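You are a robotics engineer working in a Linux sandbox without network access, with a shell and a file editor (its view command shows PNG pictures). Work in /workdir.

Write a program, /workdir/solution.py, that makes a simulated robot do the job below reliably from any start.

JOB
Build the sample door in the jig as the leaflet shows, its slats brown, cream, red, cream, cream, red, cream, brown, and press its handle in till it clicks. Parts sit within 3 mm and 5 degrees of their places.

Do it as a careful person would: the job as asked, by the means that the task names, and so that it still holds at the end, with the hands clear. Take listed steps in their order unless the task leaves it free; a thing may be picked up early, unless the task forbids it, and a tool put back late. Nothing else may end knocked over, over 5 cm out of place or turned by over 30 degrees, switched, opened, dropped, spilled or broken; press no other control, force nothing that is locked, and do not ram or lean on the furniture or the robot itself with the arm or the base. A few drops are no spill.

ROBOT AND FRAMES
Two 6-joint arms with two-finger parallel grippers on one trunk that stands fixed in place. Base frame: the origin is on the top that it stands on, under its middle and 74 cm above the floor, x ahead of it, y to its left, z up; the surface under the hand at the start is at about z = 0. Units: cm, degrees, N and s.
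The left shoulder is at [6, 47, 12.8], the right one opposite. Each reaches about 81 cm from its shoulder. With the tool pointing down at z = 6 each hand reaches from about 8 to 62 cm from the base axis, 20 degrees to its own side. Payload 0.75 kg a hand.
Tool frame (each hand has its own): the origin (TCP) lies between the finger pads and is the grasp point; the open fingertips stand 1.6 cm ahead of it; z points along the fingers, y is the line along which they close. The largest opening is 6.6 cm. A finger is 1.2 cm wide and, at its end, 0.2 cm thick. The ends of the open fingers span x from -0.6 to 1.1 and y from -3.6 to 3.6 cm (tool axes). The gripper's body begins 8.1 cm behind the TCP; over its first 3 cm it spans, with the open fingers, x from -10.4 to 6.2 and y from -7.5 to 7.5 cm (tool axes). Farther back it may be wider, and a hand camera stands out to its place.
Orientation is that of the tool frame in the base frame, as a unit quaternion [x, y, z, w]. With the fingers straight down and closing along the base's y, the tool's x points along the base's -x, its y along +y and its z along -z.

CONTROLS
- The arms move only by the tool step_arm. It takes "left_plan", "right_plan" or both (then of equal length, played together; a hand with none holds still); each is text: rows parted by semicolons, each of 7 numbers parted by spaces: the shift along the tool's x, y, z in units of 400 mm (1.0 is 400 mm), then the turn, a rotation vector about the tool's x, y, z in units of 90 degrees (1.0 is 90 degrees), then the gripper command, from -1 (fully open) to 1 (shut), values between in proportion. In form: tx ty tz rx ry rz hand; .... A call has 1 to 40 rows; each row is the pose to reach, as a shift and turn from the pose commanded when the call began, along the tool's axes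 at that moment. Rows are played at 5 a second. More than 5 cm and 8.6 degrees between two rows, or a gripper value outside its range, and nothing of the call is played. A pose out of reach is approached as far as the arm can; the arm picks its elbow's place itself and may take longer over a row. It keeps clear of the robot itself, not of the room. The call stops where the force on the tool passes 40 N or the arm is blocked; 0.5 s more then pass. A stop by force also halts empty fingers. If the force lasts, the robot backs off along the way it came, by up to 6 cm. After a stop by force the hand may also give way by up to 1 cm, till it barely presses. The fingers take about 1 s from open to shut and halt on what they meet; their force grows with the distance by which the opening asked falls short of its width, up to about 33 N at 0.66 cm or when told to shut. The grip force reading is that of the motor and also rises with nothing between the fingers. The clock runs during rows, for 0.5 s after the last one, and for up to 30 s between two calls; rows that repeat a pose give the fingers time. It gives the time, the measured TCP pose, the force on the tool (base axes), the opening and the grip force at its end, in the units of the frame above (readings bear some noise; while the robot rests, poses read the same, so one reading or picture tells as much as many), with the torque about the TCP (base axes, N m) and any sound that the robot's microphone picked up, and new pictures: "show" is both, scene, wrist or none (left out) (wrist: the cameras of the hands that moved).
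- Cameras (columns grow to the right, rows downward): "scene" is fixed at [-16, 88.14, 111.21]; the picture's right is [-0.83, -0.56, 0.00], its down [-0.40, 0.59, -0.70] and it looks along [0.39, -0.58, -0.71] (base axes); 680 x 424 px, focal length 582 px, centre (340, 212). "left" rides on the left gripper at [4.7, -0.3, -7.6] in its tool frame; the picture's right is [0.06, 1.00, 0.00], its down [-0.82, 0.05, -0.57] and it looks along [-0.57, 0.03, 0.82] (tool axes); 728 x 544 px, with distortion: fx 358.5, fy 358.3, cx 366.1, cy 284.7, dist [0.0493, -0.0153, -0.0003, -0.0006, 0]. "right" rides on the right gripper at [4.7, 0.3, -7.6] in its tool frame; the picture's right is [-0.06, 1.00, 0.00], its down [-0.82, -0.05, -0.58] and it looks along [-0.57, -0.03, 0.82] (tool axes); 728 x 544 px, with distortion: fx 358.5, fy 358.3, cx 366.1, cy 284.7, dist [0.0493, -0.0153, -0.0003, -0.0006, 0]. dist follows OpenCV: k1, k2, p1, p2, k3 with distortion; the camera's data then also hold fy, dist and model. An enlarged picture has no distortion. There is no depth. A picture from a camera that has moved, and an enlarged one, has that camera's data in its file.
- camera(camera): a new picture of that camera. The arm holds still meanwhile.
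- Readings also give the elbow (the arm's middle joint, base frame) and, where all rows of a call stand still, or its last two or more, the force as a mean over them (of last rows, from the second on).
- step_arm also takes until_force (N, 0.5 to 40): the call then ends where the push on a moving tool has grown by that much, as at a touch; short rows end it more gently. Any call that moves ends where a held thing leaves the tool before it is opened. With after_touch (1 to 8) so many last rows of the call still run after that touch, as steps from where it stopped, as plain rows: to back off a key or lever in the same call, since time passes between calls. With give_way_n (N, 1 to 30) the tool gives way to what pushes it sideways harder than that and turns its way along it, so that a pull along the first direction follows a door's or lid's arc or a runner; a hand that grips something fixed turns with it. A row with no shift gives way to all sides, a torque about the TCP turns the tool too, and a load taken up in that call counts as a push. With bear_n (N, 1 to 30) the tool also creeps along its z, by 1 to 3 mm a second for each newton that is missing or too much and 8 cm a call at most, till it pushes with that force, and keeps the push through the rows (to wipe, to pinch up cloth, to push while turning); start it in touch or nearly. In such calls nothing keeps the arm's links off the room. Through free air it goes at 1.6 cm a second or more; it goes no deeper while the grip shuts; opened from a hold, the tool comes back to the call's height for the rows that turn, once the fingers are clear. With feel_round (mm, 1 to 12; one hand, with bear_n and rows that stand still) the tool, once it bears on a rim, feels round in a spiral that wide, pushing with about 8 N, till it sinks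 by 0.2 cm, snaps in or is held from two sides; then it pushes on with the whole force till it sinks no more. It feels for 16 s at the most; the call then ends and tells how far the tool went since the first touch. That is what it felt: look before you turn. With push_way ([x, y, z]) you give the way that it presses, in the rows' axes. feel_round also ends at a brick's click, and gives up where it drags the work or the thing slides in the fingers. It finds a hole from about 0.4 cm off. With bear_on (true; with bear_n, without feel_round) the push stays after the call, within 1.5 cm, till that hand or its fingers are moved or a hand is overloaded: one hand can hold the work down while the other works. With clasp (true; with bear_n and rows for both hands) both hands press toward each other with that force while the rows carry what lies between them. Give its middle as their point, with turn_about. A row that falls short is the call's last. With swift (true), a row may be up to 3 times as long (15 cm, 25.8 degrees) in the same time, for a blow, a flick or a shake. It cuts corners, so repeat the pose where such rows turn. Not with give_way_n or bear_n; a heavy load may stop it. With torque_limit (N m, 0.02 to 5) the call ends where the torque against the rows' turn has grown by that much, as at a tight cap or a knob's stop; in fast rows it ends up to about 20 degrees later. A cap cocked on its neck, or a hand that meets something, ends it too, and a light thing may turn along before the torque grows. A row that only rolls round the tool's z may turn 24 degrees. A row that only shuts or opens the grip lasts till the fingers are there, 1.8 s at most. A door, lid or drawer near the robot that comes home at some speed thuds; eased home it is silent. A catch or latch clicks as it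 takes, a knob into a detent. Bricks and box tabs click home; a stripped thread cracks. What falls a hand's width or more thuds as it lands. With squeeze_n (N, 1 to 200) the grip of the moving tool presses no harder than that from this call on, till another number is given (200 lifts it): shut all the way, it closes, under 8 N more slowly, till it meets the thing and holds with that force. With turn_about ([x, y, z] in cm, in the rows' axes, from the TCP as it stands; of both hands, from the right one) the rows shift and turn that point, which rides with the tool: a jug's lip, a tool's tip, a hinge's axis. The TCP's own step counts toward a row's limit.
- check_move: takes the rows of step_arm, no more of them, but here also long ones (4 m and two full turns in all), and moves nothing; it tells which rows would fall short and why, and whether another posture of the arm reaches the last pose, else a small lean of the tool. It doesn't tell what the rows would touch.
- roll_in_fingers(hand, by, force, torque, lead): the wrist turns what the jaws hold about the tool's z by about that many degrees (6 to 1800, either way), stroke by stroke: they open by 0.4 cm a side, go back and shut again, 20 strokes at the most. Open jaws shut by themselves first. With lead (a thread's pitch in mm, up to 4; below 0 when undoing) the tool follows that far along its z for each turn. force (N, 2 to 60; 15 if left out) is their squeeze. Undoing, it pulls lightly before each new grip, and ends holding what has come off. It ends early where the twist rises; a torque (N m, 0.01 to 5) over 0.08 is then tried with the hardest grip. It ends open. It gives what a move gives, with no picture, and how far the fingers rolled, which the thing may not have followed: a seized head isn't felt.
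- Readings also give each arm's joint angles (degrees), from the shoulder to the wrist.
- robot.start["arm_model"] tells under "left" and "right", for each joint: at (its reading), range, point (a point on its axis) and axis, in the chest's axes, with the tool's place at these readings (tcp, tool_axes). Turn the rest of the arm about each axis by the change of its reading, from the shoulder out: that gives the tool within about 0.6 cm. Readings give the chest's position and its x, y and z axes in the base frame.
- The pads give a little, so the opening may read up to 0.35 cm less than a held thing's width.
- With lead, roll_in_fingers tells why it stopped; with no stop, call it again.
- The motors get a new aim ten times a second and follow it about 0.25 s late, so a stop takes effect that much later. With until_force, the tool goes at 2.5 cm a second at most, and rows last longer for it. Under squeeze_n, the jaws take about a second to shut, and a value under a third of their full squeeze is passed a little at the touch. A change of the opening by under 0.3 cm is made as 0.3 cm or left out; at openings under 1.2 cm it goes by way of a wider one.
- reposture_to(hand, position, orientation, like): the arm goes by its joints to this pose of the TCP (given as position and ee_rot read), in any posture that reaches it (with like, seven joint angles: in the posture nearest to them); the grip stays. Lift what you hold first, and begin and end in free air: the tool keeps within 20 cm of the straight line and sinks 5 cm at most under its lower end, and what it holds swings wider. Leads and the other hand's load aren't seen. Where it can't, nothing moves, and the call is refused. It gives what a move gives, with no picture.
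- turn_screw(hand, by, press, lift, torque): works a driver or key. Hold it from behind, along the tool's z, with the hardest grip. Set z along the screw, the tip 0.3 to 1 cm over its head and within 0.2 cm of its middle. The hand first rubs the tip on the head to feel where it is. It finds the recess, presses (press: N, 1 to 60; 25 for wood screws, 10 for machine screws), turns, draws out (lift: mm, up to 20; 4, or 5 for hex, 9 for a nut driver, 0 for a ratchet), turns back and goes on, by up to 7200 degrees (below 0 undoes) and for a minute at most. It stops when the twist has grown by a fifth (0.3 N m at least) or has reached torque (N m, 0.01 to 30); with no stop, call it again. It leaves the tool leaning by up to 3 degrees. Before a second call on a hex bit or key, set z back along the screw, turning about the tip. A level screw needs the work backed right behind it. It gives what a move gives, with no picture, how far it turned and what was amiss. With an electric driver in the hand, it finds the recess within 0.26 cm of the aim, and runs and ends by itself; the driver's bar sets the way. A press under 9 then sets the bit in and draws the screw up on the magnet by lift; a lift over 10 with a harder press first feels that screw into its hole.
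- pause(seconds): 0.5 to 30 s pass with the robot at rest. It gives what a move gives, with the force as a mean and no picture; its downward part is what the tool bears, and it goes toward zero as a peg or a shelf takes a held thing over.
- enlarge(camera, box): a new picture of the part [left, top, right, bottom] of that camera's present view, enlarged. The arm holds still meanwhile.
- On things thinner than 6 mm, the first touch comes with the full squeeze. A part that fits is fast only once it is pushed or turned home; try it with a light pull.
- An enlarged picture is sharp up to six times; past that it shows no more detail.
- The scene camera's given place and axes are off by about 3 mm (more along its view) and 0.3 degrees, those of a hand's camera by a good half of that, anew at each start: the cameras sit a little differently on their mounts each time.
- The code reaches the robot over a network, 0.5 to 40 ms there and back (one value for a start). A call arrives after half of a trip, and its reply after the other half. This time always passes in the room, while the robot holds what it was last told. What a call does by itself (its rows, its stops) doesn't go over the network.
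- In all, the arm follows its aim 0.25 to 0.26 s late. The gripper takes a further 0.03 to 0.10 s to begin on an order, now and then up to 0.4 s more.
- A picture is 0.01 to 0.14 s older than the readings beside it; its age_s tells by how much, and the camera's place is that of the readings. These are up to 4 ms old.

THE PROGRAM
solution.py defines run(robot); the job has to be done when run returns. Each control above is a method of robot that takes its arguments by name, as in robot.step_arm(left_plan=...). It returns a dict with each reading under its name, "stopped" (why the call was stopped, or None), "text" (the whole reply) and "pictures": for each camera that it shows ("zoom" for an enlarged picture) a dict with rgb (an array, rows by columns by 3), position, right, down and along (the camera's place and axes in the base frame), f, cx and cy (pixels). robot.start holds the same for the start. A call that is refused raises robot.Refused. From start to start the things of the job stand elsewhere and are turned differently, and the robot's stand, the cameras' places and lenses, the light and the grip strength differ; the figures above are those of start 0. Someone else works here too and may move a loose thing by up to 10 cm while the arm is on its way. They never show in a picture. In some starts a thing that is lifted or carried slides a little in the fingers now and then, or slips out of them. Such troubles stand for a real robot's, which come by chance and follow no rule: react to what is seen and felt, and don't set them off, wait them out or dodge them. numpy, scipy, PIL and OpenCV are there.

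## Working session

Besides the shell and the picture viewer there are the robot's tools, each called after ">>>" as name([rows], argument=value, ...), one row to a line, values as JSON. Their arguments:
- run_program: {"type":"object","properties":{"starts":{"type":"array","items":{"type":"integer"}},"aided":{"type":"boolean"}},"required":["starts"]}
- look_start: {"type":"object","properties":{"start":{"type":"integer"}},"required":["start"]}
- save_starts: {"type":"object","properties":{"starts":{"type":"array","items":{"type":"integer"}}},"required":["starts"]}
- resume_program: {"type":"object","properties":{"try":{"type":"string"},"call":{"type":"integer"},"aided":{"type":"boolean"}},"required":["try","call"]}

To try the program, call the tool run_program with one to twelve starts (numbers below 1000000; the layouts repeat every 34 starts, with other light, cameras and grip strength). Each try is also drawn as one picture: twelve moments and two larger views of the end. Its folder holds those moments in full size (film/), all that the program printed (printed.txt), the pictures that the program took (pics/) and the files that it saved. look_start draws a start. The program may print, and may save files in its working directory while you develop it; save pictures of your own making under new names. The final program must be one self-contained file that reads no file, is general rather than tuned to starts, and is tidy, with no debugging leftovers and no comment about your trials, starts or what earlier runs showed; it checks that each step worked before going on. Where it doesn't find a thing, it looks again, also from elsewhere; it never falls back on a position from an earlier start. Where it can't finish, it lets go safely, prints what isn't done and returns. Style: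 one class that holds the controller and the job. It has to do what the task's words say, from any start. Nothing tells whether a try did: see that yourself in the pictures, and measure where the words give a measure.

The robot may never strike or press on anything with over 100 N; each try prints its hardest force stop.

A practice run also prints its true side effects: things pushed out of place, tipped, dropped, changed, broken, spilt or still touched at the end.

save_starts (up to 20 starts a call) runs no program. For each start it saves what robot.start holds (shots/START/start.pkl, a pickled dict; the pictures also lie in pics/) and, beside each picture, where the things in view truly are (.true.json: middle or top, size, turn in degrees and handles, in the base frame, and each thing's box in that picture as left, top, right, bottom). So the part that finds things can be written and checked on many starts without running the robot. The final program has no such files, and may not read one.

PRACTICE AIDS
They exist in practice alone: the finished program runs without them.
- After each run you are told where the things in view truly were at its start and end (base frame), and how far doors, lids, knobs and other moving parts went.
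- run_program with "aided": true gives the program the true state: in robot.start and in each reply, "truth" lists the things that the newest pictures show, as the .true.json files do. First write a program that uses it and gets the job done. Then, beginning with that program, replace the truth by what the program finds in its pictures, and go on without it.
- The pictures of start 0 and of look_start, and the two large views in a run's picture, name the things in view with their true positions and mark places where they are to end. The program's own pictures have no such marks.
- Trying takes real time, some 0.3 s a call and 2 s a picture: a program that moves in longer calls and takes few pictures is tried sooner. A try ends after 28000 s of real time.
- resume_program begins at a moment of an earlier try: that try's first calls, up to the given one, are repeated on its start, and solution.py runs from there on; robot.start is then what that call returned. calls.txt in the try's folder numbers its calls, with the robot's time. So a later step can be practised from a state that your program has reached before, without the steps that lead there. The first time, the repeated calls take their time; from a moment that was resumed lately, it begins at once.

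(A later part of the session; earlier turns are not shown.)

```bash
cd /workdir; cat src/e_job.py
```

```text
    # ------------------------------------------------------------ choosing grasps

    def grasps(self, part):
        """The ways to hold a part, as tool poses in its frame, with what sets them apart."""
        half = part.shape.half
        spots = {"stile": np.arange(-8, 8.1, 2), "handle": [0]}.get(part.kind, [-5, -4, -3, -1, 0, 1, 3, 4, 5])
        side, spot, lean, flip = np.array(list(itertools.product(
            range(4), spots, (-45, -35, -25, -12, 0, 12, 25, 35, 45), (0, 180))), float).T
        width, depth = np.where(side % 2, 2 * half[2], 2 * half[1]), np.where(side % 2, half[1], half[2])
        middle = np.eye(4)
        if part.kind == "handle":
            middle, width, depth = shift(0, 0, 1.45), np.full(len(side), 1.2), np.full(len(side), 0.7)
        depth = np.minimum(depth - 0.27, 0.75) - 0.5 * abs(np.sin(np.radians(lean)))
        poses = (middle @ turn("x", 90 * side) @ shift(spot, 0, -depth) @ turn("y", lean) @ turn("x", 180)
                 @ turn("z", flip) @ shift(-0.6, 0, -1.6))
        return [Record(pose=T, side=int(k), spot=s, lean=a, width=w) for T, k, s, a, w in zip(poses, side, spot, lean, width)
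                if part.kind != "handle" or k != 2]

    def seat_route(self, part, place):
        """Poses that the part passes on its way down to its place, from where it hovers."""
        rise = {"stile": 7.5, "handle": 3.0}.get(part.kind, DOOR_TOP + 2 + part.shape.half[2] - place[2, 3])
        rest = 0 if part.kind in ("stile", "handle") else 1.2
        return shift(0, 0, np.linspace(rise, rest, 2 + int((rise - rest) / 0.7))) @ place

    def seatings(self, hand, part, place, grasps):
        """For the grasps with which this hand can seat the part: cost, grasp and the place as the part is then turned."""
        poses, found = np.array([grasp.pose for grasp in grasps]), []
        for flip in part.shape.flips:
            route = self.seat_route(part, place @ flip)
            tools = route[:, None] @ poses
            joints = self.solve(hand, tools)
            room = slack(joints).min(0)
            local = (inverse(self.jig.pose) @ tools[0])[:, :3]
            fits = (room > 5) & (abs(np.diff(joints, axis=0)).max((0, 2)) < 6) & (local[:, 2, 2] < 0.1)
            fits &= abs(local[:, 2, 1]) > 0.9 if part.kind != "stile" else True
            for k in np.nonzero(fits)[0]:
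                grasp = grasps[k]
                off = abs((route[-1] @ grasp.pose)[2, 3] - 11) / 2.5 if part.kind == "stile" else abs(grasp.spot) / 1.5
                found.append(Record(cost=off + abs(grasp.lean) / 40 + 20 / room[k], hand=hand, grasp=grasp,
                                    place=place @ flip, route=route, joints=joints[:, k]))
        return sorted(found, key=lambda seating: seating.cost)

    def rows_clear(self, part, seating):
        """Checks a seating against the room, and cuts its route where the hand would come too near the bench."""
        if not hasattr(seating, "clear"):
            gaps = self.gap_meter(seating.hand, self.room([part]), seating.grasp.width)
            low = self.gap_meter(seating.hand, self.room([part] + self.built)[:], seating.grasp.width)
            count = np.argmin(np.r_[(gaps(seating.joints) > 0.2) & (low(seating.joints) > 0.7), False])
            fall = seating.route[max(count - 1, 0), 2, 3] - seating.route[-1, 2, 3]
            seating.clear = count > 0 and (fall < 0.1 or "rail" in part.kind + "rail" * (part.kind == "slat")
                                           and seating.route[count - 1, 2, 3] < 13)
            seating.route, seating.joints = seating.route[:count], seating.joints[:count]
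            seating.cost += fall / 1.5
        return seating.clear

    def good_seatings(self, hand, part, place, grasps, count=12):
        options = (seating for seating in self.seatings(hand, part, place, grasps) if self.rows_clear(part, seating))
        return sorted(itertools.islice(options, count), key=lambda seating: seating.cost)

    def pickings(self, hand, part):
        """The grasps with which this hand can take the part from the bench, best first."""
        grasps = [grasp for grasp in self.grasps(part) if (part.pose @ turn("x", 90 * grasp.side))[2, 2] > 0.8]
        tools = part.pose @ np.array([grasp.pose for grasp in grasps])
        back = np.array([0, 1.5, 4, 9])[:, None]
        joints = self.solve(hand, np.concatenate([tools @ shift(0, 0, -back), [shift(0, 0, 7) @ tools]]))
        room, found = slack(joints).min(0), []
        meters = [(spare, self.gap_meter(hand, self.room([part])[1:], grasps[0].width + spare))
                  for spare in ((1.1,) if part.kind == "handle" else (2.2, 1.2))]
        bench = self.gap_meter(hand, [(shift(0, 0, -1), TABLE)], 0)
        for k in np.nonzero((room > 3) & (abs(np.diff(joints[:4], axis=0)).max((0, 2)) < 30))[0]:
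            gap, spare = max((min(gaps(joints[:, k]).min(), 0.8) + 0.2 * spare, spare) for spare, gaps in meters)
            gap -= 0.2 * spare
            hull = carry(tools[k], np.concatenate([corners(b) for b in HAND_BOXES]))[:, 2].min()
            if gap > 0.1 and hull > 1.2:
                cost = abs(grasps[k].lean) / 25 + 15 / room[k] + 0.5 / gap + length((joints[3, k] - PARKED[hand]) * JOINT_WEIGHT) / 150
                found.append(Record(cost=cost, hand=hand, grasp=grasps[k], opening=grasps[k].width + spare, joints=joints[3, k]))
        return sorted(found, key=lambda picking: picking.cost)

    def hands_fit(self, first, second):
        """Whether two grasps leave room for each other as the second closes in and the first draws back."""
        spheres = np.vstack([ARM_SPHERES[2], finger_spheres(second.width + 2.4)])
        packed = solids([(first.pose, np.concatenate([HAND_BOXES, finger_boxes(first.width + 1.5)]))])
        poses = np.concatenate([second.pose @ shift(0, 0, -np.array([0, 2, 4.])),
                                first.pose @ shift(0, 0, np.array([2, 4.])) @ inverse(first.pose) @ second.pose])
        return gap_to(packed, carry(poses, spheres[:, :3]), spheres[:, 3]).min()

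    def meeting(self, giver, part, first, second, onward):
        """Where in the air the part can pass between two grasps: the joints of both arms, the taker's drawn back."""
        taker, count = OTHER[giver], 6000
        poses = shift(*self.random.uniform((12, -28, 10), (42, 28, 32), (count, 3)).T)
        poses[:, :3, :3] = Rotation.random(count, random_state=self.random).as_matrix()
        back = shift(0, 0, -np.array([0, 3.5, 7]))[:, None]
        give, take = self.solve(giver, poses @ first.pose @ back), self.solve(taker, poses @ second.pose @ back)
        room = np.minimum(slack(give).min(0), slack(take).min(0))
        smooth = np.maximum(abs(give[0] - give[2]), abs(take[0] - take[2])).max(1) < 35
        cost = (length((give[0] - self.joints(giver)) * JOINT_WEIGHT) + length((take[0] - onward) * JOINT_WEIGHT)
                + 300 / np.maximum(room, 1) + 2 * poses[:, 2, 3])
        held = Record(grasp=inverse(first.pose), shape=part.shape)
        giver_gaps = self.gap_meter(giver, self.room([part]), first.width + 1.5, held)
        taker_gaps = self.gap_meter(taker, self.room([part]), second.width + 2.4)
        chosen = np.nonzero((room > 6) & smooth)[0]
        for k in chosen[np.argsort(cost[chosen])][:150]:
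            if giver_gaps(give[:, k]).min() > 3 and taker_gaps(take[:, k]).min() > 3:
                links = self.arm_boxes(giver, give[0, k])[:2]
                if self.gap_meter(taker, links)(take[:, k]).min() > 3:
                    return Record(give=give[0, k], take=take[2, k], pose=poses[k])
        return None

    def plan_handover(self, giver, part, first, seatings):
        for seating in seatings:
            if self.hands_fit(first, seating.grasp) > 0.7:
                meeting = self.meeting(giver, part, first, seating.grasp, seating.joints[0])
                if meeting:
                    return seating, meeting
        return None

    def plan_pick(self, part, place):
        """The best grasp for taking the part: one that can seat it, or one from which the other hand can take it."""
        options = []
        for hand in HANDS:
            pickings = self.pickings(hand, part)
            if not pickings:
                continue
            for seating in self.good_seatings(hand, part, place, [picking.grasp for picking in pickings], 8):
                picking = next(picking for picking in pickings if picking.grasp is seating.grasp)
                options.append((picking.cost + seating.cost, picking, None))
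            onward = self.good_seatings(OTHER[hand], part, place, self.grasps(part), 40)
            for picking in pickings[:60]:
                seating = next((s for s in onward if self.hands_fit(picking.grasp, s.grasp) > 0.9), None)
                if seating:
                    options.append((picking.cost + seating.cost + 3 + abs(picking.grasp.spot) / 4, picking, onward))
        for _, picking, onward in sorted(options, key=lambda option: option[0]):
            if onward is None or self.plan_handover(picking.hand, part, picking.grasp, onward):
                return picking
        raise Setback(f"no grasp for the {part.kind}")

    # ------------------------------------------------------------ taking a part

    def sight_loose(self, hand, part, leeway):
        """Looks at a part on the bench and puts it where this arm finds it. False if it isn't there."""
        view = self.take_picture(hand, carry(part.pose, corners(part.shape.bounds + [[-2], [2]])))
        free, seen = self.camera_freedom(view), Record(shape=part.shape, pose=part.pose)
        lying = freedom([seen], shift(*part.pose[:3, 3]), [leeway, leeway, 0.02, 0.2, 0.2, 6 * leeway])
        fit_edges([view], [seen], [other for other in self.loose + self.built if other is not part], [free, lying])
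        if seen.shown < 12 or seen.found < 0.55:
            return False
        self.learn(free)
        part.pose = self.camera_pose(hand, view.read) @ inverse(view.pose) @ seen.pose
        return True

    def holds(self, hand, grasp):
        return abs(self.width(hand) - grasp.width + 0.1) < 0.35

    def pick(self, part, picking):
        hand, grasp, arm = picking.hand, picking.grasp, self.arms[picking.hand]
        arm.opening = OPEN
        self.go(hand, picking.joints)
        if not self.sight_loose(hand, part, 0.6):
            raise Setback(f"the {part.kind} isn't where it was")
        tool, arm.opening = part.pose @ grasp.pose, picking.opening
        self.glide(hand, [tool @ shift(0, 0, -5), tool @ shift(0, 0, -2.5)])
        self.settle(hand, tool @ shift(0, 0, -2.5), 0.15, 3)
        self.glide(hand, [tool], 0.7)
        self.settle(hand, tool, 0.12, 3)
        self.grip(hand, 0)
        part.grasp, part.hold = inverse(self.tool(hand)) @ part.pose, grasp
        self.loose, arm.held = [other for other in self.loose if other is not part], part
        self.glide(hand, [shift(0, 0, 1.5) @ tool, shift(0, 0, 7) @ tool], 1.2)
        if not self.holds(hand, grasp):
            raise Setback(f"the {part.kind} isn't in the hand")

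    def sight_held(self, hand, view, leeway, bodies=(), freedoms=()):
        """Fits the part in this hand, with other bodies, in a view from the other hand and in the hand's own view."""
        part, own = self.arms[hand].held, self.take_picture(hand)
        tool = self.camera_pose(hand, own.read) @ inverse(self.mount(hand))
        seen = Record(shape=part.shape, pose=tool @ part.grasp)
        slid = freedom([seen], tool @ shift(0.5, 0, 1), leeway * np.array([0.4, 0.04, 0.3, 1.5, 5, 0.7]))
        watcher = self.camera_freedom(view)
        others = [other for other in self.loose + self.built + [self.jig] if not any(other is body for body in bodies)]
        fit_edges([view, own], [seen, *bodies], others, [slid, self.camera_freedom(own, [seen]), watcher, *freedoms])
        seen.tool, seen.held_by = tool, own.pose @ inverse(self.mount(hand))
        return seen

    def hand_over(self, giver, seating, meeting):
        taker, part = OTHER[giver], self.arms[giver].held
        self.go(giver, meeting.give)
        self.arms[taker].opening = OPEN
        self.go(taker, meeting.take)
        view = self.take_picture(taker)
        seen = self.sight_held(giver, view, 1.0)
        if seen.shown < 12 or seen.found < 0.5 or not self.holds(giver, part.hold):
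            raise Setback(f"the {part.kind} isn't seen in the hand")
        pose = self.camera_pose(taker, view.read) @ inverse(view.pose) @ seen.pose
        tool, self.arms[taker].opening = pose @ seating.grasp.pose, seating.grasp.width + 2.4
        self.glide(taker, [tool @ shift(0, 0, -4), tool], 1.2)
        self.settle(taker, tool, 0.1)
        self.grip(taker, 0)
        if not self.holds(taker, seating.grasp):
            raise Setback(f"the {taker} hand has missed the {part.kind}")
        self.grip(giver, part.hold.width + 1.5)
        part.grasp, part.hold = inverse(self.tool(taker)) @ pose, seating.grasp
        self.arms[giver].held, self.arms[taker].held = None, part
        self.glide(giver, [self.tool(giver) @ shift(0, 0, -7)])
        self.arms[giver].opening = OPEN

    def fetch(self, part, place):
        """Takes a part and gets it into a hand that can seat it; gives that seating."""
        picking = self.plan_pick(part, place)
        self.pick(part, picking)
        hand = picking.hand
        direct = self.good_seatings(hand, part, place, [part.hold])
        if direct:
            return direct[0]
        onward = self.good_seatings(OTHER[hand], part, place, self.grasps(part), 40)
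        plan = self.plan_handover(hand, part, part.hold, onward)
        if not plan:
            raise Setback(f"no way to hand the {part.kind} over")
        self.hand_over(hand, *plan)
        return plan[0]

    def watch(self, seating, part, points, toward, distance):
        """Brings the held part to the top of its route, and the other hand to where its camera sees these points."""
        hand, watcher = seating.hand, OTHER[seating.hand]
        avoid = [pair for joints in seating.joints[[0, len(seating.joints) // 2, -1]]
                 for pair in self.arm_boxes(hand, joints, seating.grasp.width)]
        held = self.arms[hand].held
        joints = self.viewpoint(watcher, points, toward, distance, avoid=avoid, without=self.built + [self.jig])
        if joints is None:
            raise Setback(f"no view of the {part.kind}'s place")
        self.go(watcher, joints)
        self.go(hand, self.solve(hand, seating.route[0] @ inverse(held.grasp)))
        if abs(self.joints(watcher) - joints).max() > 4:
            self.go(watcher, joints)

    def sight_at_door(self, hand, points, leeway=1.0):
        """Finds the held part and the stiles' tops; gives the part's pose and the frame between those tops."""
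        part = self.arms[hand].held
        view = self.take_picture(OTHER[hand], points)
        stiles = [Record(shape=other.shape, pose=other.place) for other in self.built if other.kind == "stile"]
        loose = [freedom([stile], shift(*stile.pose[:2, 3], POCKET_FLOOR) @ self.door_axes(), [0.03, 0.04, 0.04, 0.4, 0.4, 1])
                 for stile in stiles]
        bodies = [self.jig] + stiles
        built, self.built = self.built, [other for other in self.built if other.kind != "stile"]
        seen = self.sight_held(hand, view, leeway, bodies, loose)
        self.built = built
        if seen.shown < 12 or seen.found < 0.5 or not self.holds(hand, part.hold):
            raise Setback(f"the {part.kind} isn't seen in the hand")
        part.grasp, top = inverse(seen.tool) @ seen.pose, None
        if len(stiles) == 2:
            ends = [stile.pose[:3, 3] + 12 * stile.pose[:3, 0] * np.sign(stile.pose[2, 0]) for stile in stiles]
            along = unit(ends[0] - ends[1]) * np.sign((ends[0] - ends[1]) @ self.jig.pose[:3, 0])
            top = frame(np.mean(ends, 0), [along, np.cross([0, 0, 1], along), [0, 0, 1]])
        return seen.pose, top

    def door_axes(self):
        return shift(*-self.jig.pose[:3, 3]) @ self.jig.pose

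    def carry_through(self, hand, poses, pace=0.25):
        """Takes the held part through these poses; gives how far it then is from the last."""
        grasp = self.arms[hand].held.grasp
        self.glide(hand, poses @ inverse(grasp), pace)
        return apart(self.tool(hand) @ grasp, poses[-1])[0]

    def seat_stile(self, part, seating):
        hand, place = seating.hand, seating.place
        inward = place[:3, 2]
        mouth = frame(place[:3, 3] * (1, 1, 0) - 1.645 * inward + (0, 0, POCKET_TOP), [-inward, np.cross(inward, [0, 0, 1]), [0, 0, 1]])
        foot = inverse(mouth @ shift(-0.045, 0, POCKET_FLOOR - POCKET_TOP)) @ place
        points = carry(mouth, corners(box((-4, 2.5), 2.5, (-4, 7))))
        side = np.array([0, -SIDE[hand], 0])
        self.watch(seating, part, points, 0.5 * inward + 0.5 * side + (0, 0, 0.8), 24)
        self.sight_at_door(hand, points)

        def at(out, across, up, roll, lean):
            return mouth @ shift(out, across + 0.95, up) @ turn("x", -roll) @ turn("y", -lean) @ shift(0, -0.95, 0) @ foot
        self.carry_through(hand, [at(-0.5, -0.25, 0.6, 9, 0)], 0.7)
        self.settle(hand, at(-0.5, -0.25, 0.6, 9, 0) @ inverse(part.grasp))
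        self.sight_at_door(hand, points, 0.3)
        for keys in ([at(-0.5, -0.25, 0.25, 9, 0)], [at(-0.5, -0.25, -0.13, 9, 0)], [at(-0.5, 0.25, -0.18, 9, 0)],
                     [at(-0.5, 0.25, -0.7, 7, 0)], [at(-0.5, 0.1, -1.3, 3, 1), at(-0.5, 0, -2.4, 0, 3)],
                     [at(0.2, 0, -2.8, 0, 3)], [at(0.2, 0, -4.8, 0, 3)], [at(0, 0, -5.4, 0, 1), at(-0.045, 0, -6.0, 0, 0)]):
            lag = self.carry_through(hand, keys)
            self.probe(hand, points, keys[-1], mouth)
        self.release(hand, seating)

    def seat_bar(self, part, seating):
        hand, place = seating.hand, seating.place
        points = carry(self.jig.pose, corners(box(11, 1.5, (DOOR_TOP - 2, DOOR_TOP + 4))))
        self.watch(seating, part, points, (0, -SIDE[hand] * 0.7, 0.75), 26)
        pose, top = self.sight_at_door(hand, points)
        body = shift(0, 0, part.shape.half[2]) @ inverse(shift(*place[:3, 3]) @ self.door_axes()) @ place

        def at(along, across, first, second, roll):
            pitch = np.degrees((second - first) / 16)
            return top @ shift(along, across + 0.3, (first + second) / 2) @ turn("y", pitch) @ turn("x", -roll) @ shift(0, -0.3, 0) @ body
        self.carry_through(hand, [at(-0.3, -0.25, 0.5, 1.2, 8)], 0.7)
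        self.settle(hand, at(-0.3, -0.25, 0.5, 1.2, 8) @ inverse(part.grasp))
        pose, top = self.sight_at_door(hand, points, 0.3)
        for keys in ([at(-0.3, -0.25, 0.25, 0.95, 8)], [at(-0.3, -0.25, -0.15, 0.55, 8)], [at(-0.3, 0.45, -0.45, 0.3, 8)],
                     [at(0.2, 0, -0.5, 0.3, 8), at(0.2, -0.25, -0.5, 0.25, 8)], [at(0.2, -0.25, -0.5, -0.15, 8)],
                     [at(0.2, 0.45, -0.6, -0.5, 7)], [at(0, 0, -1.2, -1.2, 0)]):
            self.carry_through(hand, keys)
            self.probe(hand, points, keys[-1], top)
        self.carry_through(hand, seating.route[-1:], 0.8)
        self.probe(hand, None, seating.route[-1], top)
        self.release(hand, seating)

    def release(self, hand, seating):
        part, arm = self.arms[hand].held, self.arms[hand]
        self.grip(hand, part.hold.width + (1.6 if part.kind == "stile" else 0.6))
        part.pose = part.place = seating.place
        arm.held = None
        self.built.append(part)
        tool = self.tool(hand)
        self.glide(hand, [tool @ shift(0, 0, -3)], 0.7)
        self.glide(hand, [tool @ shift(0, 0, -7)])

    def probe(self, *args):
        pass
```

```bash
cd /workdir; cat solution.py; for f in build edit harness fake show mont t_plan t_fit; do echo "#### $f"; cat dev/$f.py; done; ls runs/013_start3 runs/013_start3/fits | head -80; cat shots/3/pics/*scene*.true.json | head -c 3000
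```

```text
import sys; sys.path.insert(0,'/workdir/dev')
from harness import *
import json
M=build.load(); globals().update({k:v for k,v in M.__dict__.items() if k[0]!='_'})
def run(robot):
    w=Wrap(robot); instrument(M,w); st=int(os.getcwd().split('start')[-1])%34; d=DoorBuilder(w)
    def probe(hand,points,want,F):
        e=step_of(inverse(F)@d.tool(hand)@d.arms[hand].held.grasp@inverse(want)@F); e[:3]=(inverse(F)@d.tool(hand)@d.arms[hand].held.grasp)[:3,3]-(inverse(F)@want)[:3,3]
        log('  probe',w.n,'err',e,'F',np.array(d.reading[hand+'_force']),'w',d.width(hand))
        if points is not None: d.take_picture(OTHER[hand],points)
    d.probe=probe
    try:
        d.jig=Record(shape=SHAPES['jig'],pose=shift(36.05,-10.01,0)@turn('z',90))
        d.loose,d.fixtures=parts_from_truth(M,json.load(open(f'/workdir/shots/{st}/pics/000_scene.true.json'))['things'])
        pts=carry(d.jig.pose,corners(box(12,2,(6.9,7))))
        for h in HANDS:
            for tw in((-.3,.5,1),(-1,.5,1),(.3,1,1),(-.5,1,.5)):
                d.go(h,d.viewpoint(h,pts,np.array(tw)*(1,SIDE[h],1),25,without=[d.jig])); d.sight_jig(d.take_picture(h))
        for i,(kind,wood,place) in enumerate(places(M,d.jig.pose)[:4]):
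            checkpoint(d,w,f'{i}a')
            part=next(p for p in d.loose if (p.kind,p.wood)==(kind,wood))
            s=d.fetch(part,place); checkpoint(d,w,f'{i}b',(part,s))
            (d.seat_stile if kind=='stile' else d.seat_bar)(part,s)
    except Exception: log(traceback.format_exc())
    log('end',w.time,w.real); pickle.dump(w.calls,open('calls.pkl','wb'))
#### build
import glob,sys,types
def source(): return ''.join(open(f).read() for f in sorted(glob.glob('/workdir/src/*.py')))
def load(text=None):
    M=types.ModuleType('door'); sys.modules['door']=M; text=text or source()
    import linecache; linecache.cache['door.py']=(len(text),None,text.splitlines(True),'door.py')
    exec(compile(text,'door.py','exec'),M.__dict__); return M
#### edit
"""edit.py: reads stdin with blocks '@@ file' followed by defs; replaces same-named defs (top level or methods) or appends."""
import sys,re,ast,textwrap
def spans(text):
    out={}; L=text.splitlines(True)
    starts=[(i,m) for i,l in enumerate(L) if (m:=re.match(r'^(    )?def (\w+)',l))]
    top=None
    for i,m in starts:
        ind=len(m.group(1) or '')
        if ind==4:
            k=i
            while k>=0 and not re.match(r'^(def|class) ',L[k]): k-=1
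            if k>=0 and L[k].startswith('def'): continue
        j=i+1
        while j<len(L) and (not L[j].strip() or len(L[j])-len(L[j].lstrip())>ind): j+=1
        while not L[j-1].strip(): j-=1
        out[(ind,m.group(2))]=(i,j)
    return out,L
import glob
for block in re.split(r'^@@ *',sys.stdin.read(),flags=re.M)[1:]:
    head,body=block.split('\n',1); head=head.split(); S,B=spans(body); after=head[0] if head else None
    if after=='delete':
        for name in head[1:]:
            for f in sorted(glob.glob('/workdir/src/*.py')):
                s,L=spans(open(f).read())
                for k in[(0,name),(4,name)]:
                    if k in s:
                        a,b=s[k]
                        while a>0 and not L[a-1].strip(): a-=1
                        open(f,'w').write(''.join(L[:a]+L[b:])); print('deleted',name)
        continue
    for key,(i,j) in sorted(S.items(),key=lambda t:t[1]):
        new=B[i:j]; done=False
        for f in sorted(glob.glob('/workdir/src/*.py')):
            s,L=spans(open(f).read())
            if key in s: a,b=s[key]; open(f,'w').write(''.join(L[:a]+new+L[b:])); done=True; break
        if not done:
            for f in sorted(glob.glob('/workdir/src/*.py')):
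                s,L=spans(open(f).read())
                if (key[0],after) in s: a,b=s[(key[0],after)]; open(f,'w').write(''.join(L[:b]+['\n']*(1 if key[0] else 2)+new+L[b:])); done=True; break
        if not done: print('NOT PLACED',key)
        after=key[1]
#### harness
import sys,os,time,pickle,builtins,traceback,numpy as np
sys.path.insert(0,'/workdir/dev')
import build
np.set_printoptions(suppress=True,linewidth=220,precision=2)
class Wrap:
    def __init__(s,robot):
        s._r=robot; s.start=robot.start; s.Refused=robot.Refused; s.n=0; s.calls=[]; s.truth=robot.start.get('truth'); s.time=0; s.real=0
    def __getattr__(s,name):
        f=getattr(s._r,name)
        def call(**k):
            t=time.time(); r=f(**k); s.n+=1; s.real+=time.time()-t; s.time=r.get('time_s',s.time)
            if r.get('truth'): s.truth=r['truth']
            s.calls.append((s.n,name,k,{a:b for a,b in r.items() if a!='pictures'})); return r
        return call
LOG=None
def log(*a):
    global LOG
    LOG=LOG or open('dev.txt','w'); builtins.print(*a,file=LOG,flush=True)
def truth_things(w):
    t=w.truth
    return t['things'] if isinstance(t,dict) else t
def parts_from_truth(M,things):
    out=[]; fx=[]
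    for t in things:
        n=t['name']; x,y,z=t['centre']; T=M.shift(x,y,0)@M.turn('z',t['yaw'])
        if n=='leaflet':
            fx=[(T@M.turn('z',180)@M.shift(0,9.6,0)@M.turn('x',27),M.box(21.5,(-15,0.2),(0,30))),(np.eye(4),M.box((x+10,100),100,(0,100)))]; continue
        kind='slat' if 'slat' in n else 'slotted rail' if 'slotted' in n else 'rail' if 'rail' in n else 'stile' if 'stile' in n else 'handle'
        sh=M.SHAPES[kind]
        T=T@M.shift(0,0,sh.half[2]) if kind not in('stile','handle') else T@M.shift(0,0,.95)@M.turn('z',90)@M.turn('x',-90) if kind=='stile' else T@M.shift(0,0,.68)@M.turn('x',92)
        out.append(M.Record(kind=kind,wood=n.split()[0] if kind=='slat' else 'brass' if kind=='handle' else 'oak',shape=sh,pose=T))
    return out,fx
def places(M,jig):
    out=[('stile','oak',jig@M.turn('z',a)@M.shift(M.POCKET_MIDDLE,0,12.82)@M.turn('y',-90)) for a in(0,180)]; z=3.
    for k,w in[('rail','oak')]+[('slat',w) for w in'walnut maple cherry maple'.split()]+[('rail','oak')]+[('slat',w) for w in'maple cherry maple walnut'.split()]+[('slotted rail','oak')]:
        h=M.SHAPES[k].half[2]; out.append((k,w,jig@M.shift(0,0,z+h))); z+=2*h
    return out+[('handle','brass',jig@M.shift(0,0,z+1.05))]
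import cv2,show
def instrument(M,w):
    """logs fits and steps"""
    fit=M.fit_edges; M.NFIT=0; os.makedirs('fits',exist_ok=True)
    def fit_edges(views,bodies,others,freedoms,*a,**k):
        M.NFIT+=1; tones=[v.tone for v in views]
        if M.SAVE:
            for v in views: v.tone=None
            pickle.dump((views,bodies,others,freedoms),open(f'fits/{M.NFIT:03d}.pkl','wb'))
            for v,t in zip(views,tones): v.tone=t
        t=time.time(); r=fit(views,bodies,others,freedoms,*a,**k)
        log(f'  fit {M.NFIT} call {w.n}',' '.join(f'{b.shown:.0f}:{b.found:.2f}' for b in bodies),'|',' '.join(str(f.step) for f in freedoms[:M.NSTEP]),'%.1fs'%(time.time()-t))
        if M.SAVE: cv2.imwrite(f'fits/{M.NFIT:03d}.jpg',np.hstack([cv2.resize(show.overlay(M,v,bodies,others),(728,544)) for v in views]))
        return r
    M.fit_edges=fit_edges; M.SAVE=True; M.NSTEP=3
    def wrap(name,after=None):
        f=getattr(M.DoorBuilder,name)
        def g(s,*a,**k):
            if not after: log(name,[x if isinstance(x,str) else getattr(x,'kind','') for x in a if isinstance(x,str) or hasattr(x,'kind')],'call',w.n,'t',w.time,'real',round(w.real))
            n=w.n; r=f(s,*a,**k)
            if after: after(s,r,w.n-n,*a)
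            return r
        setattr(M.DoorBuilder,name,g)
    for n in('fetch','pick','hand_over','watch','release'): wrap(n)
    def settled(s,r,n,h,tool,*a): d,an=M.apart(s.tool(h),tool); log(f'  settle {h[0]} {r} n={n} {d:.2f} {an:.2f}')
    wrap('settle',settled)
    wrap('grip',lambda s,r,n,h,o: log(f'  grip {h[0]} {o:.1f} -> {s.width(h)} F {s.reading[h+"_grip_force"]} n={n}'))
    def sent(s,r,n,h,*a):
        if not r: log('  STOP',h,'call',w.n,s.reading['stopped'],[l for l in s.reading['text'].split('\n') if not l.startswith(('left_','right_','chest','time'))])
        else:
            l=[l for l in s.reading['text'].split('\n') if l and not l.startswith(('left_','right_','chest','time'))]
            if l: log('  note',l)
    wrap('send',sent)
def checkpoint(d,w,name,extra=None):
    st={k:v for k,v in d.__dict__.items() if k not in('robot','reading','probe','start')}; pickle.dump((st,extra,w.n),open(f'ck_{name}.pkl','wb')); log('CHECKPOINT',name,'call',w.n)
#### fake
# smoke test without the simulator
import pickle,sys,os,numpy as np
sys.path.insert(0,'/workdir'); sys.path.insert(0,'/workdir/dev')
import build; M=build.load()
from scipy.spatial.transform import Rotation
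class Fake:
    class Refused(Exception): pass
    def __init__(s,n):
        s.start=pickle.load(open(f'/workdir/shots/{n}/start.pkl','rb')); s.r=dict(s.start); s.T={}; s.M={}
        for h in M.HANDS:
            s.T[h]=M.frame(s.r[h+'_position'],Rotation.from_quat(s.r[h+'_ee_rot']).as_matrix().T); s.M[h]=M.inverse(s.T[h])@M.view_of(s.start['pictures'][h]).pose
    def step_arm(s,**k):
        s.r=dict(s.r)
        for h in M.HANDS:
            if h+'_plan' in k:
                rows=np.array([[float(x) for x in r.split()] for r in k[h+'_plan'].split(';')]); T=s.T[h]=s.T[h]@M.pose_of(rows[-1,:6]*([40]*3+[90]*3))
                s.r[h+'_position']=T[:3,3]; s.r[h+'_ee_rot']=Rotation.from_matrix(T[:3,:3]).as_quat(); s.r['time_s']+=.5+.2*len(rows); s.r[h+'_grip_width']=3.3*(1-rows[-1,6])
        return s.r
    def camera(s,camera):
        T=s.T[camera]@s.M[camera]; p=dict(s.start['pictures'][camera],position=T[:3,3],right=T[:3,0],down=T[:3,1],along=T[:3,2]); return dict(pictures={camera:p,'zoom':p})
    def enlarge(s,camera,box): return s.camera(camera)
if __name__=='__main__':
    os.makedirs('/tmp/start3',exist_ok=True); os.chdir('/tmp/start3')
    import solution; solution.run(Fake(3))
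#### show
import numpy as np, cv2
def overlay(M,view,bodies,others=(),sc=1.,crop=None,size=None):
    f=M.freedom([view],view.pose,[1,0,0,0,0,0]); s=M.visible_sites(view,list(bodies),list(others),[f])
    im=np.ascontiguousarray(view.rgb[...,::-1]); o=np.zeros(2)
    if crop is not None and len(s.pixel):
        lo=np.maximum(s.pixel.min(0)-crop,0).astype(int); hi=np.minimum(s.pixel.max(0)+crop,view.size).astype(int); im=im[lo[1]:hi[1],lo[0]:hi[0]]; o=lo
    if size: sc=min(size[0]/im.shape[1],size[1]/im.shape[0])
    im=cv2.resize(im,None,fx=sc,fy=sc,interpolation=cv2.INTER_CUBIC if sc>1 else cv2.INTER_AREA)
    for p,a in zip(s.pixel,s.along):
        P=[tuple(np.round((((p+k*a*.6)-o+.5)*sc-.5)*16).astype(int).tolist()) for k in(-1,1)]
        cv2.line(im,P[0],P[1],(255,0,255),1,cv2.LINE_AA,4)
    return im
def label(im,t):
    cv2.putText(im,t,(3,13),0,.45,(0,0,0),3); cv2.putText(im,t,(3,13),0,.45,(0,255,255),1); return im
def grid(ims,cols):
    H=max(i.shape[0] for i in ims);W=max(i.shape[1] for i in ims); rows=(len(ims)+cols-1)//cols
    M=np.zeros((rows*H,cols*W,3),np.uint8)
    for k,i in enumerate(ims): M[k//cols*H:k//cols*H+i.shape[0],k%cols*W:k%cols*W+i.shape[1]]=i
    return M
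#### mont
import cv2,numpy as np,sys
# usage: mont.py out cols scale rot files...
out,cols,sc,rot=sys.argv[1],int(sys.argv[2]),float(sys.argv[3]),int(sys.argv[4])
ims=[cv2.imread(f) for f in sys.argv[5:]]
if rot: ims=[cv2.rotate(i,cv2.ROTATE_180) for i in ims]
ims=[cv2.resize(i,None,fx=sc,fy=sc,interpolation=cv2.INTER_AREA if sc<1 else cv2.INTER_CUBIC) for i in ims]
H=max(i.shape[0] for i in ims);W=max(i.shape[1] for i in ims)
rows=(len(ims)+cols-1)//cols
M=np.zeros((rows*H,cols*W,3),np.uint8)
for k,i in enumerate(ims): M[k//cols*H:k//cols*H+i.shape[0],k%cols*W:k%cols*W+i.shape[1]]=i
cv2.imwrite(out,M)
#### t_plan
from harness import *
import json,fake
M=fake.M; globals().update({k:v for k,v in M.__dict__.items() if k[0]!='_'})
lay=pickle.load(open('lay.pkl','rb'))
for st in map(int,sys.argv[1:]):
    d=DoorBuilder(fake.Fake(st)); jx,jy,_=lay[st][0]
    d.jig=Record(shape=SHAPES['jig'],pose=shift(jx,jy,0)@turn('z',90))
    d.loose,d.fixtures=parts_from_truth(M,json.load(open(f'../shots/{st}/pics/000_scene.true.json'))['things'])
    print('start',st,jx,jy)
    for kind,wood,place in places(M,d.jig.pose):
        part=next((p for p in d.loose if (p.kind,p.wood)==(kind,wood)),None); t=time.time()
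        if part is None: continue
        try:
            p=d.plan_pick(part,place); g=p.grasp; s=d.good_seatings(p.hand,part,place,[g]); txt='direct'
            if s: s=s[0]
            else:
                s,m=d.plan_handover(p.hand,part,g,d.good_seatings(OTHER[p.hand],part,place,d.grasps(part),40)); txt=f'meet {m.pose[:3,3].round()} {m.give.round()} {m.take.round()}'
            print(f'{kind:6.6} {p.hand[0]} s{g.spot:+.0f} l{g.lean:+.0f} c{p.cost:.1f} | {s.hand[0]} k{s.grasp.side} s{s.grasp.spot:+.0f} l{s.grasp.lean:+.0f} c{s.cost:.1f} fall {s.route[-1,2,3]-place[2,3]:.1f}',txt,'%.1fs'%(time.time()-t))
        except Setback as e: print(kind,e,part.pose[:3,3])
        d.loose=[o for o in d.loose if o is not part]; part.pose=place; d.built.append(part)
#### t_fit
import build,pickle,time,show,cv2,numpy as np
M=build.load(); globals().update({k:v for k,v in M.__dict__.items() if k[0]!='_'})
np.set_printoptions(suppress=True,linewidth=200,precision=2)
ims=[]
L=[e for e in pickle.load(open('../runs/006_start3/log.pkl','rb')) if 'box' not in e]
for e in L[::2]:
    v=view_of(e['pic']); r=e['reading']; h=e['cam']
    T=frame(r[h+'_position'],Rotation.from_quat(r[h+'_ee_rot']).as_matrix().T)
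    v.screens=[(inverse(v.pose)@T,finger_boxes(r[h+'_grip_width'])+[[-.15]*3,[.15]*3])]
    jig=Record(shape=SHAPES['jig'],pose=shift(36.05,-10.01,0)@turn('z',90))
    f=freedom([v],T@shift(0,0,-20),[1,1,1,3,3,3]); t=time.time()
    fit_edges([v],[jig],[],[f]); print(h,f.step,np.sqrt(np.diag(f.left)),jig.shown,round(jig.found,2),round(v.noise,2),round(time.time()-t,2))
    ims.append(show.overlay(M,v,[jig],crop=20,size=(400,300)))
cv2.imwrite('../pics/m1.png',show.grid(ims,4))
runs/013_start3:
calls.pkl
calls.txt
ck_0a.pkl
ck_0b.pkl
ck_1a.pkl
ck_1b.pkl
ck_2a.pkl
ck_2b.pkl
ck_3a.pkl
ck_3b.pkl
dev.txt
film
film.png
fits
pics
printed.txt
solution.py

runs/013_start3/fits:
001.jpg
001.pkl
002.jpg
002.pkl
003.jpg
003.pkl
004.jpg
004.pkl
005.jpg
005.pkl
006.jpg
006.pkl
007.jpg
007.pkl
008.jpg
008.pkl
009.jpg
009.pkl
010.jpg
010.pkl
011.jpg
011.pkl
012.jpg
012.pkl
013.jpg
013.pkl
014.jpg
014.pkl
015.jpg
015.pkl
016.jpg
016.pkl
017.jpg
017.pkl
018.jpg
018.pkl
019.jpg
019.pkl
020.jpg
020.pkl
021.jpg
021.pkl
022.jpg
022.pkl
{"time_s": 0.0, "things": [{"name": "grooved oak stile", "centre": [47.3, -41.6, 1.0], "size": [3.2, 1.9, 24.0], "yaw": -87.0, "tilt": 90, "foot_top_z": [0.0, 1.9], "box": [405, 119, 468, 173]}, {"name": "grooved oak stile", "centre": [43.5, -51.4, 1.0], "size": [3.2, 1.9, 24.0], "yaw": -79.0, "tilt": 90, "foot_top_z": [0.0, 1.9], "box": [434, 115, 504, 164]}, {"name": "plain oak rail", "centre": [24.8, -9.4, 1.5], "size": [16.5, 1.9, 3.0], "yaw": -95.0, "tilt": 0, "foot_top_z": [0.0, 3.0], "box": [372, 229, 425, 264]}, {"name": "walnut slat", "centre": [42.7, 21.9, 0.8], "size": [16.5, 1.3, 1.6], "yaw": -85.0, "tilt": 0, "foot_top_z": [0.0, 1.6], "box": [237, 250, 271, 278]}, {"name": "maple slat", "centre": [24.2, 26.0, 0.8], "size": [16.5, 1.3, 1.6], "yaw":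 -90.0, "tilt": 0, "foot_top_z": [0.0, 1.6], "box": [274, 300, 316, 332]}, {"name": "cherry slat", "centre": [54.6, -16.4, 0.8], "size": [16.5, 1.3, 1.6], "yaw": -124.0, "tilt": 0, "foot_top_z": [0.0, 1.6], "box": [352, 163, 382, 170]}, {"name": "maple slat", "centre": [33.6, 24.9, 0.8], "size": [16.5, 1.3, 1.6], "yaw": -96.0, "tilt": 0, "foot_top_z": [0.0, 1.6], "box": [266, 274, 301, 293]}, {"name": "plain oak rail", "centre": [22.8, -37.9, 1.5], "size": [16.5, 1.9, 3.0], "yaw": 18.0, "tilt": 0, "foot_top_z": [0.0, 3.0], "box": [456, 185, 511, 220]}, {"name": "maple slat", "centre": [49.1, 16.1, 0.8], "size": [16.5, 1.3, 1.6], "yaw": -81.0, "tilt": 0, "foot_top_z": [0.0, 1.6], "box": [245, 215, 288, 252]}, {"name": "cherry slat", "centre": [12.3, 8.7, 0.8], "size": [16.5, 1.3, 1.6], "yaw": -106.0, "tilt": 0, "foot_top_z": [0.0, 1.6], "box": [341, 306, 405, 331]}, {"name": "maple slat", "centre": [19.4, 16.3, 0.8], "size": [16.5, 1.3, 1.6], "yaw": -97.0, "tilt": 0, "foot_top_z": [0.0, 1.6], "box": [301, 298, 361, 330]}, {"name": "walnut slat", "centre": [32.8, 8.5, 0.8], "size": [16.5, 1.3, 1.6], "yaw": -5.0, "tilt": 0, "foot_top_z": [0.0, 1.6], "box": [311, 235, 343, 286]}, {"name": "slotted oak rail", "centre": [11.0, -14.7, 1.5], "size": [16.5, 1.9, 3.0], "yaw": -73.0, "tilt": 0, "foot_top_z": [0.0, 3.0], "box": [430, 249, 467, 299]}, {"name": "brass carrying handle", "centre": [12.6, -27.3, 0.7], "size": [8.4, 1.4, 4.1], "yaw": -7.0, "tilt": 92, "foot_top_z": [-0.1, 1.4], "box": [467, 232, 496, 261]}, {"name": "leaflet", "centre": [62.6, 25.5, 13.3], "size": [42.0, 19.3, 26.5], "yaw": -90.0, "tilt": 0, "foot_top_z": [0.0, 26.5], "box": [106, 105, 296, 279]}]}
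```

View /workdir/start0/pics/000_scene.png

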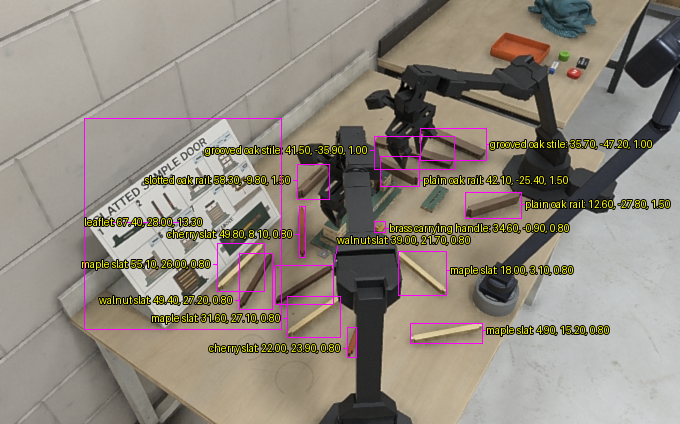

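```bash
cd /workdir; ls runs/005_start3 runs/005_start3/pics | head -70; grep -v "note" runs/013_start3/dev.txt | cut -c1-200 | head -120
```

```text
runs/005_start3:
calls.txt
film
film.png
log.pkl
pics
printed.txt
solution.py

runs/005_start3/pics:
000_left.json
000_left.png
000_right.json
000_right.png
000_scene.json
000_scene.png
002_left.json
002_left.png
003_zoom.json
003_zoom.png
005_left.json
005_left.png
006_zoom.json
006_zoom.png
010_right.json
010_right.png
011_zoom.json
011_zoom.png
013_right.json
013_right.png
014_zoom.json
014_zoom.png
017_right.json
017_right.png
018_zoom.json
018_zoom.png
021_right.json
021_right.png
022_zoom.json
022_zoom.png
025_right.json
025_right.png
026_zoom.json
026_zoom.png
029_right.json
029_right.png
030_zoom.json
030_zoom.png
032_right.json
032_right.png
033_zoom.json
033_zoom.png
035_right.json
035_right.png
036_zoom.json
036_zoom.png
039_right.json
039_right.png
040_zoom.json
040_zoom.png
042_right.json
042_right.png
043_zoom.json
043_zoom.png
  fit 1 call 3 128:0.93 | [-0.58 -0.04 -0.63  0.31 -1.19 -4.99] 0.1s
  fit 2 call 5 101:0.84 | [-0.14 -0.07 -0.01  0.16  0.09  0.17] 0.1s
  fit 3 call 7 173:0.96 | [-0.09 -0.14 -0.07 -0.01  0.04  0.03] 0.1s
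  fit 4 call 9 109:0.92 | [-0.16 -0.13  0.13 -0.11  0.46 -0.03] 0.0s
  fit 5 call 12 165:0.95 | [-0.89 -0.14  0.16  0.84 -0.31  0.13] 0.1s
  fit 6 call 14 125:0.68 | [-0.19  0.04  0.09  0.03 -0.52  0.32] 0.1s
  fit 7 call 16 146:0.92 | [-0.11 -0.12  0.07 -0.48 -0.23  0.6 ] 0.1s
  fit 8 call 18 134:0.85 | [ 0.22  0.24  0.3   0.39  0.62 -0.35] 0.1s
CHECKPOINT 0a call 18
fetch ['stile'] call 18 t 26.7 real 18
pick ['stile'] call 18 t 26.7 real 18
  fit 9 call 20 25:0.92 | [-0.    0.03 -0.04 -0.05 -0.01 -0.01] [ 0.09  0.1  -0.    0.    0.01 -0.34] 0.0s
  settle r True n=0 0.12 0.20
  settle r True n=0 0.06 0.23
  grip r 0.0 -> 3.12 F 33.3 n=2
CHECKPOINT 0b call 25
watch ['stile'] call 25 t 36.6 real 25
  fit 10 call 30 46:0.98 88:0.94 | [ 0.03 -0.1   0.08 -0.11 -0.8   0.09] [ 0.08 -0.1  -0.08  0.77 -0.5  -0.38] [ 0.06 -0.1   0.08 -0.17  0.12  0.01] 0.1s
  settle r True n=0 0.06 0.51
  fit 11 call 33 44:1.00 76:0.93 | [-0.19  0.   -0.02 -0.54 -0.86 -0.01] [-0.1  -0.07 -0.12  0.92 -0.18  0.23] [ 0.14 -0.04  0.13  0.01 -0.02 -0.09] 0.1s
  probe 34 err [-0.    0.03 -0.14  0.34  0.04 -0.08] F [ 0.1  2.8 -1.6] w 3.12
  probe 36 err [ 0.    0.02 -0.2   0.32  0.03  0.08] F [ 0.5  0.6 -0.1] w 3.12
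  probe 38 err [-0.21 -0.36 -0.25  0.31 -0.28 -0.25] F [ 2.5  3.1 -0.1] w 3.12
  probe 40 err [-0.23 -0.36 -0.13 -0.13  0.06 -0.41] F [ 1.1  0.5 -1.1] w 3.12
  probe 42 err [-0.09 -0.04 -0.36  0.12  0.17 -0.25] F [ 0.6  4.8 -1.2] w 3.12
  probe 44 err [-0.11 -0.08 -0.08  0.3  -0.22 -0.38] F [-0.7 -3.2 -1.2] w 3.12
  probe 46 err [-0.06 -0.05  0.    0.07 -0.12 -0.44] F [-0.3  0.4  0.6] w 3.12
  probe 48 err [-0.04 -0.06  0.14  0.23 -1.01 -0.38] F [ 1.  -1.5  0.1] w 3.12
release ['right'] call 49 t 64.2 real 56
  grip r 4.8 -> 4.83 F 0.0 n=1
CHECKPOINT 1a call 52
fetch ['stile'] call 52 t 67.8 real 58
pick ['stile'] call 52 t 67.8 real 58
  fit 12 call 55 28:0.93 | [-0.05 -0.09  0.1   0.06  0.03  0.  ] [ 0.01 -0.    0.    0.   -0.01 -0.26] 0.0s
  settle r True n=0 0.06 0.17
  settle r True n=0 0.05 0.08
  grip r 0.0 -> 3.12 F 33.0 n=2
CHECKPOINT 1b call 60
watch ['stile'] call 60 t 82.6 real 67
  fit 13 call 64 55:1.00 41:0.98 2:1.00 | [-0.09 -0.02  0.17  0.01 -0.36 -0.12] [-0.05  0.17  0.34 -0.01  0.18  0.09] [ 0.09  0.04  0.1  -0.06  0.15  0.37] 0.1s
  settle r True n=1 0.11 0.33
  fit 14 call 68 56:0.95 42:0.90 3:1.00 | [-0.01 -0.    0.    0.03 -0.03  0.16] [ 0.03  0.02 -0.08  0.01 -0.1  -0.14] [ 0.12  0.09  0.08 -0.01  0.11  0.35] 0.1s
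  probe 69 err [ 0.08 -0.01 -0.09 -0.12  0.15 -0.06] F [-0.2  1.5 -0.4] w 3.12
  probe 71 err [ 0.17  0.05 -0.   -0.1   0.14 -0.21] F [ 0.1 -0.3  0.4] w 3.12
  probe 73 err [-0.04 -0.01 -0.   -0.27  0.23 -0.14] F [-1.5 -1.5 -1.2] w 3.12
  probe 75 err [-0.07 -0.1   0.03 -0.26  0.07 -0.25] F [-0.3  0.2  1.7] w 3.12
  probe 77 err [ 0.14  0.08  0.04 -0.19  0.43 -0.19] F [0.4 0.5 0.5] w 3.12
  probe 79 err [-0.14  0.02  0.16  0.08  0.76  0.01] F [1.7 2.6 0.2] w 3.12
  probe 81 err [-0.09 -0.03  0.14  0.23  1.09  0.25] F [1.2 2.3 1.4] w 3.12
  probe 83 err [-0.04  0.01  0.08 -0.04  0.13  0.05] F [-0.2  0.7  1. ] w 3.12
release ['right'] call 84 t 106.7 real 94
  grip r 4.8 -> 4.83 F 0.1 n=1
CHECKPOINT 2a call 87
fetch ['rail'] call 87 t 110.3 real 96
pick ['rail'] call 87 t 110.3 real 96
  fit 15 call 89 45:0.91 | [-0.   -0.01  0.02 -0.04  0.    0.01] [0.   0.13 0.   0.02 0.   0.5 ] 0.0s
  settle l True n=1 0.05 0.38
  settle l True n=1 0.09 0.30
  grip l 0.0 -> 1.79 F 33.5 n=2
hand_over ['left'] call 96 t 126.5 real 106
  fit 16 call 102 56:1.00 | [-0.2   0.02 -0.13  0.19  0.28 -0.28] [-0.02 -0.01  0.1  -0.07 -0.05 -0.01] [-0.21 -0.08 -0.05  0.09  0.03 -0.61] 0.0s
  settle r True n=3 0.08 0.27
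  grip r 0.0 -> 2.89 F 32.8 n=2
  grip l 3.4 -> 3.38 F 0.1 n=1
CHECKPOINT 2b call 110
watch ['rail'] call 110 t 149.5 real 124
  fit 17 call 115 50:0.94 38:1.00 21:0.95 0:0.00 | [ 0.29 -0.1  -0.12  0.28 -0.66  0.01] [-0.27  0.01  0.02  0.17 -0.38 -0.65] [ 0.07 -0.05 -0.01  0.01 -0.01  0.23] 0.1s
  settle r True n=1 0.08 0.21
  fit 18 call 119 58:0.83 36:1.00 31:1.00 0:0.00 | [-0.06 -0.   -0.03 -0.32  0.02  0.07] [-0.18  0.01  0.14 -0.25 -0.33  0.61] [ 0.18 -0.08 -0.08 -0.   -0.02  0.05] 0.1s
  probe 120 err [-0.03 -0.06 -0.14 -0.11  0.43 -0.07] F [ 0.   0.9 -0.1] w 2.89
  probe 122 err [-0.04 -0.06 -0.15 -0.12  0.66 -0.08] F [0.1 1.  0.6] w 2.89
  probe 124 err [-0.11 -0.24 -0.05 -0.49  0.24 -0.4 ] F [2.9 2.4 4.3] w 2.89
  probe 126 err [-0.3  -0.12 -0.05 -0.25 -0.11 -0.5 ] F [-3.6 -7.   1. ] w 2.89
  probe 128 err [-0.25 -0.13  0.13 -0.25  1.2  -0.61] F [-2.  -4.   2.6] w 2.89
  probe 130 err [-0.24 -0.4   0.04 -0.41  0.22 -0.43] F [4.  3.4 0.2] w 2.89
  probe 132 err [ 0.03 -0.02 -0.27 -0.38  0.75 -0.17] F [ 1.2  1.  -2.4] w 2.89
  probe 134 err [-0.05 -0.17  0.03 -0.23  0.38  0.39] F [-0.4 -2.   1.6] w 2.89
release ['right'] call 134 t 177.6 real 153
  grip r 3.6 -> 3.61 F 0.0 n=1
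CHECKPOINT 3a call 137
fetch ['slat'] call 137 t 181.1 real 156
pick ['slat'] call 137 t 181.1 real 156
  fit 19 call 140 23:1.00 | [ 0.03 -0.01  0.09 -0.03  0.27  0.17] [ 0.09 -0.07  0.    0.01 -0.12 -0.14] 0.0s
  settle l True n=1 0.11 0.21
  settle l True n=0 0.07 0.21
  grip l 0.0 -> 1.18 F 33.7 n=2
hand_over ['left'] call 146 t 197.6 real 166
  fit 20 call 151 30:0.90 | [-0.05  0.05 -0.01  1.56  0.43  0.37] [ 0.    0.06  0.06 -0.05  0.    0.  ] [ 0.1  -0.16 -0.38  0.32  0.13  0.04] 0.0s
  settle r True n=1 0.04 0.12
  grip r 0.0 -> 1.48 F 32.3 n=2
  grip l 2.8 -> 2.77 F 0.2 n=1
CHECKPOINT 3b call 157
watch ['slat'] call 157 t 216.8 real 183
  fit 21 call 161 57:0.96 56:0.98 29:0.97 29:0.93 | [ 0.64 -0.01  0.01 -0.46  0.04  0.13] [-0.25 -0.02 -0.04 -0.3  -0.31 -0.18] [ 0.06  0.06 -0.08  0.07  0.02  0.39] 0.2s
  settle r True n=1 0.08 0.52
  fit 22 call 165 72:0.67 37:0.97 31:0.94 27:0.81 | [-0.01  0.    0.04  0.07  0.4   0.02] [-0.12 -0.07  0.23 -0.86 -0.61  0.48] [ 0.15 -0.07 -0.17  0.08  0.07 -0.12] 0.2s
  probe 166 err [ 0.07  0.01 -0.07 -0.11 -0.13  0.08] F [-0.5  0.   1.7] w 1.48
  probe 168 err [-0.05  0.01  0.03 -0.13 -0.02 -0.04] F [0.3 0.1 0.3] w 1.48
  probe 170 err [-0.08 -0.16 -0.09 -0.08 -0.04 -0.34] F [1.8 1.  0.8] w 1.48
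  probe 172 err [ 0.11  0.16 -0.11  0.05  0.21 -0.02] F [-1.1 -2.7  0.5] w 1.48
  probe 174 err [ 0.13  0.12 -0.11  0.03  0.15 -0.03] F [-0.7 -1.6  0.4] w 1.48
  probe 176 err [-0.15 -0.29 -0.14 -0.01  0.17 -0.37] F [ 2.8  4.8 -0.4] w 1.48
  probe 178 err [ 0.09  0.   -0.3  -0.03  0.53 -0.19] F [-0.5  0.2 -1.9] w 1.48
  probe 180 err [ 0.04 -0.13  0.2  -0.31  0.14 -0.05] F [ 1.  -0.8  2.8] w 1.48
release ['right'] call 180 t 243.7 real 210
  grip r 2.2 -> 2.2 F 0.3 n=1
end 247.3 212.78438639640808
```

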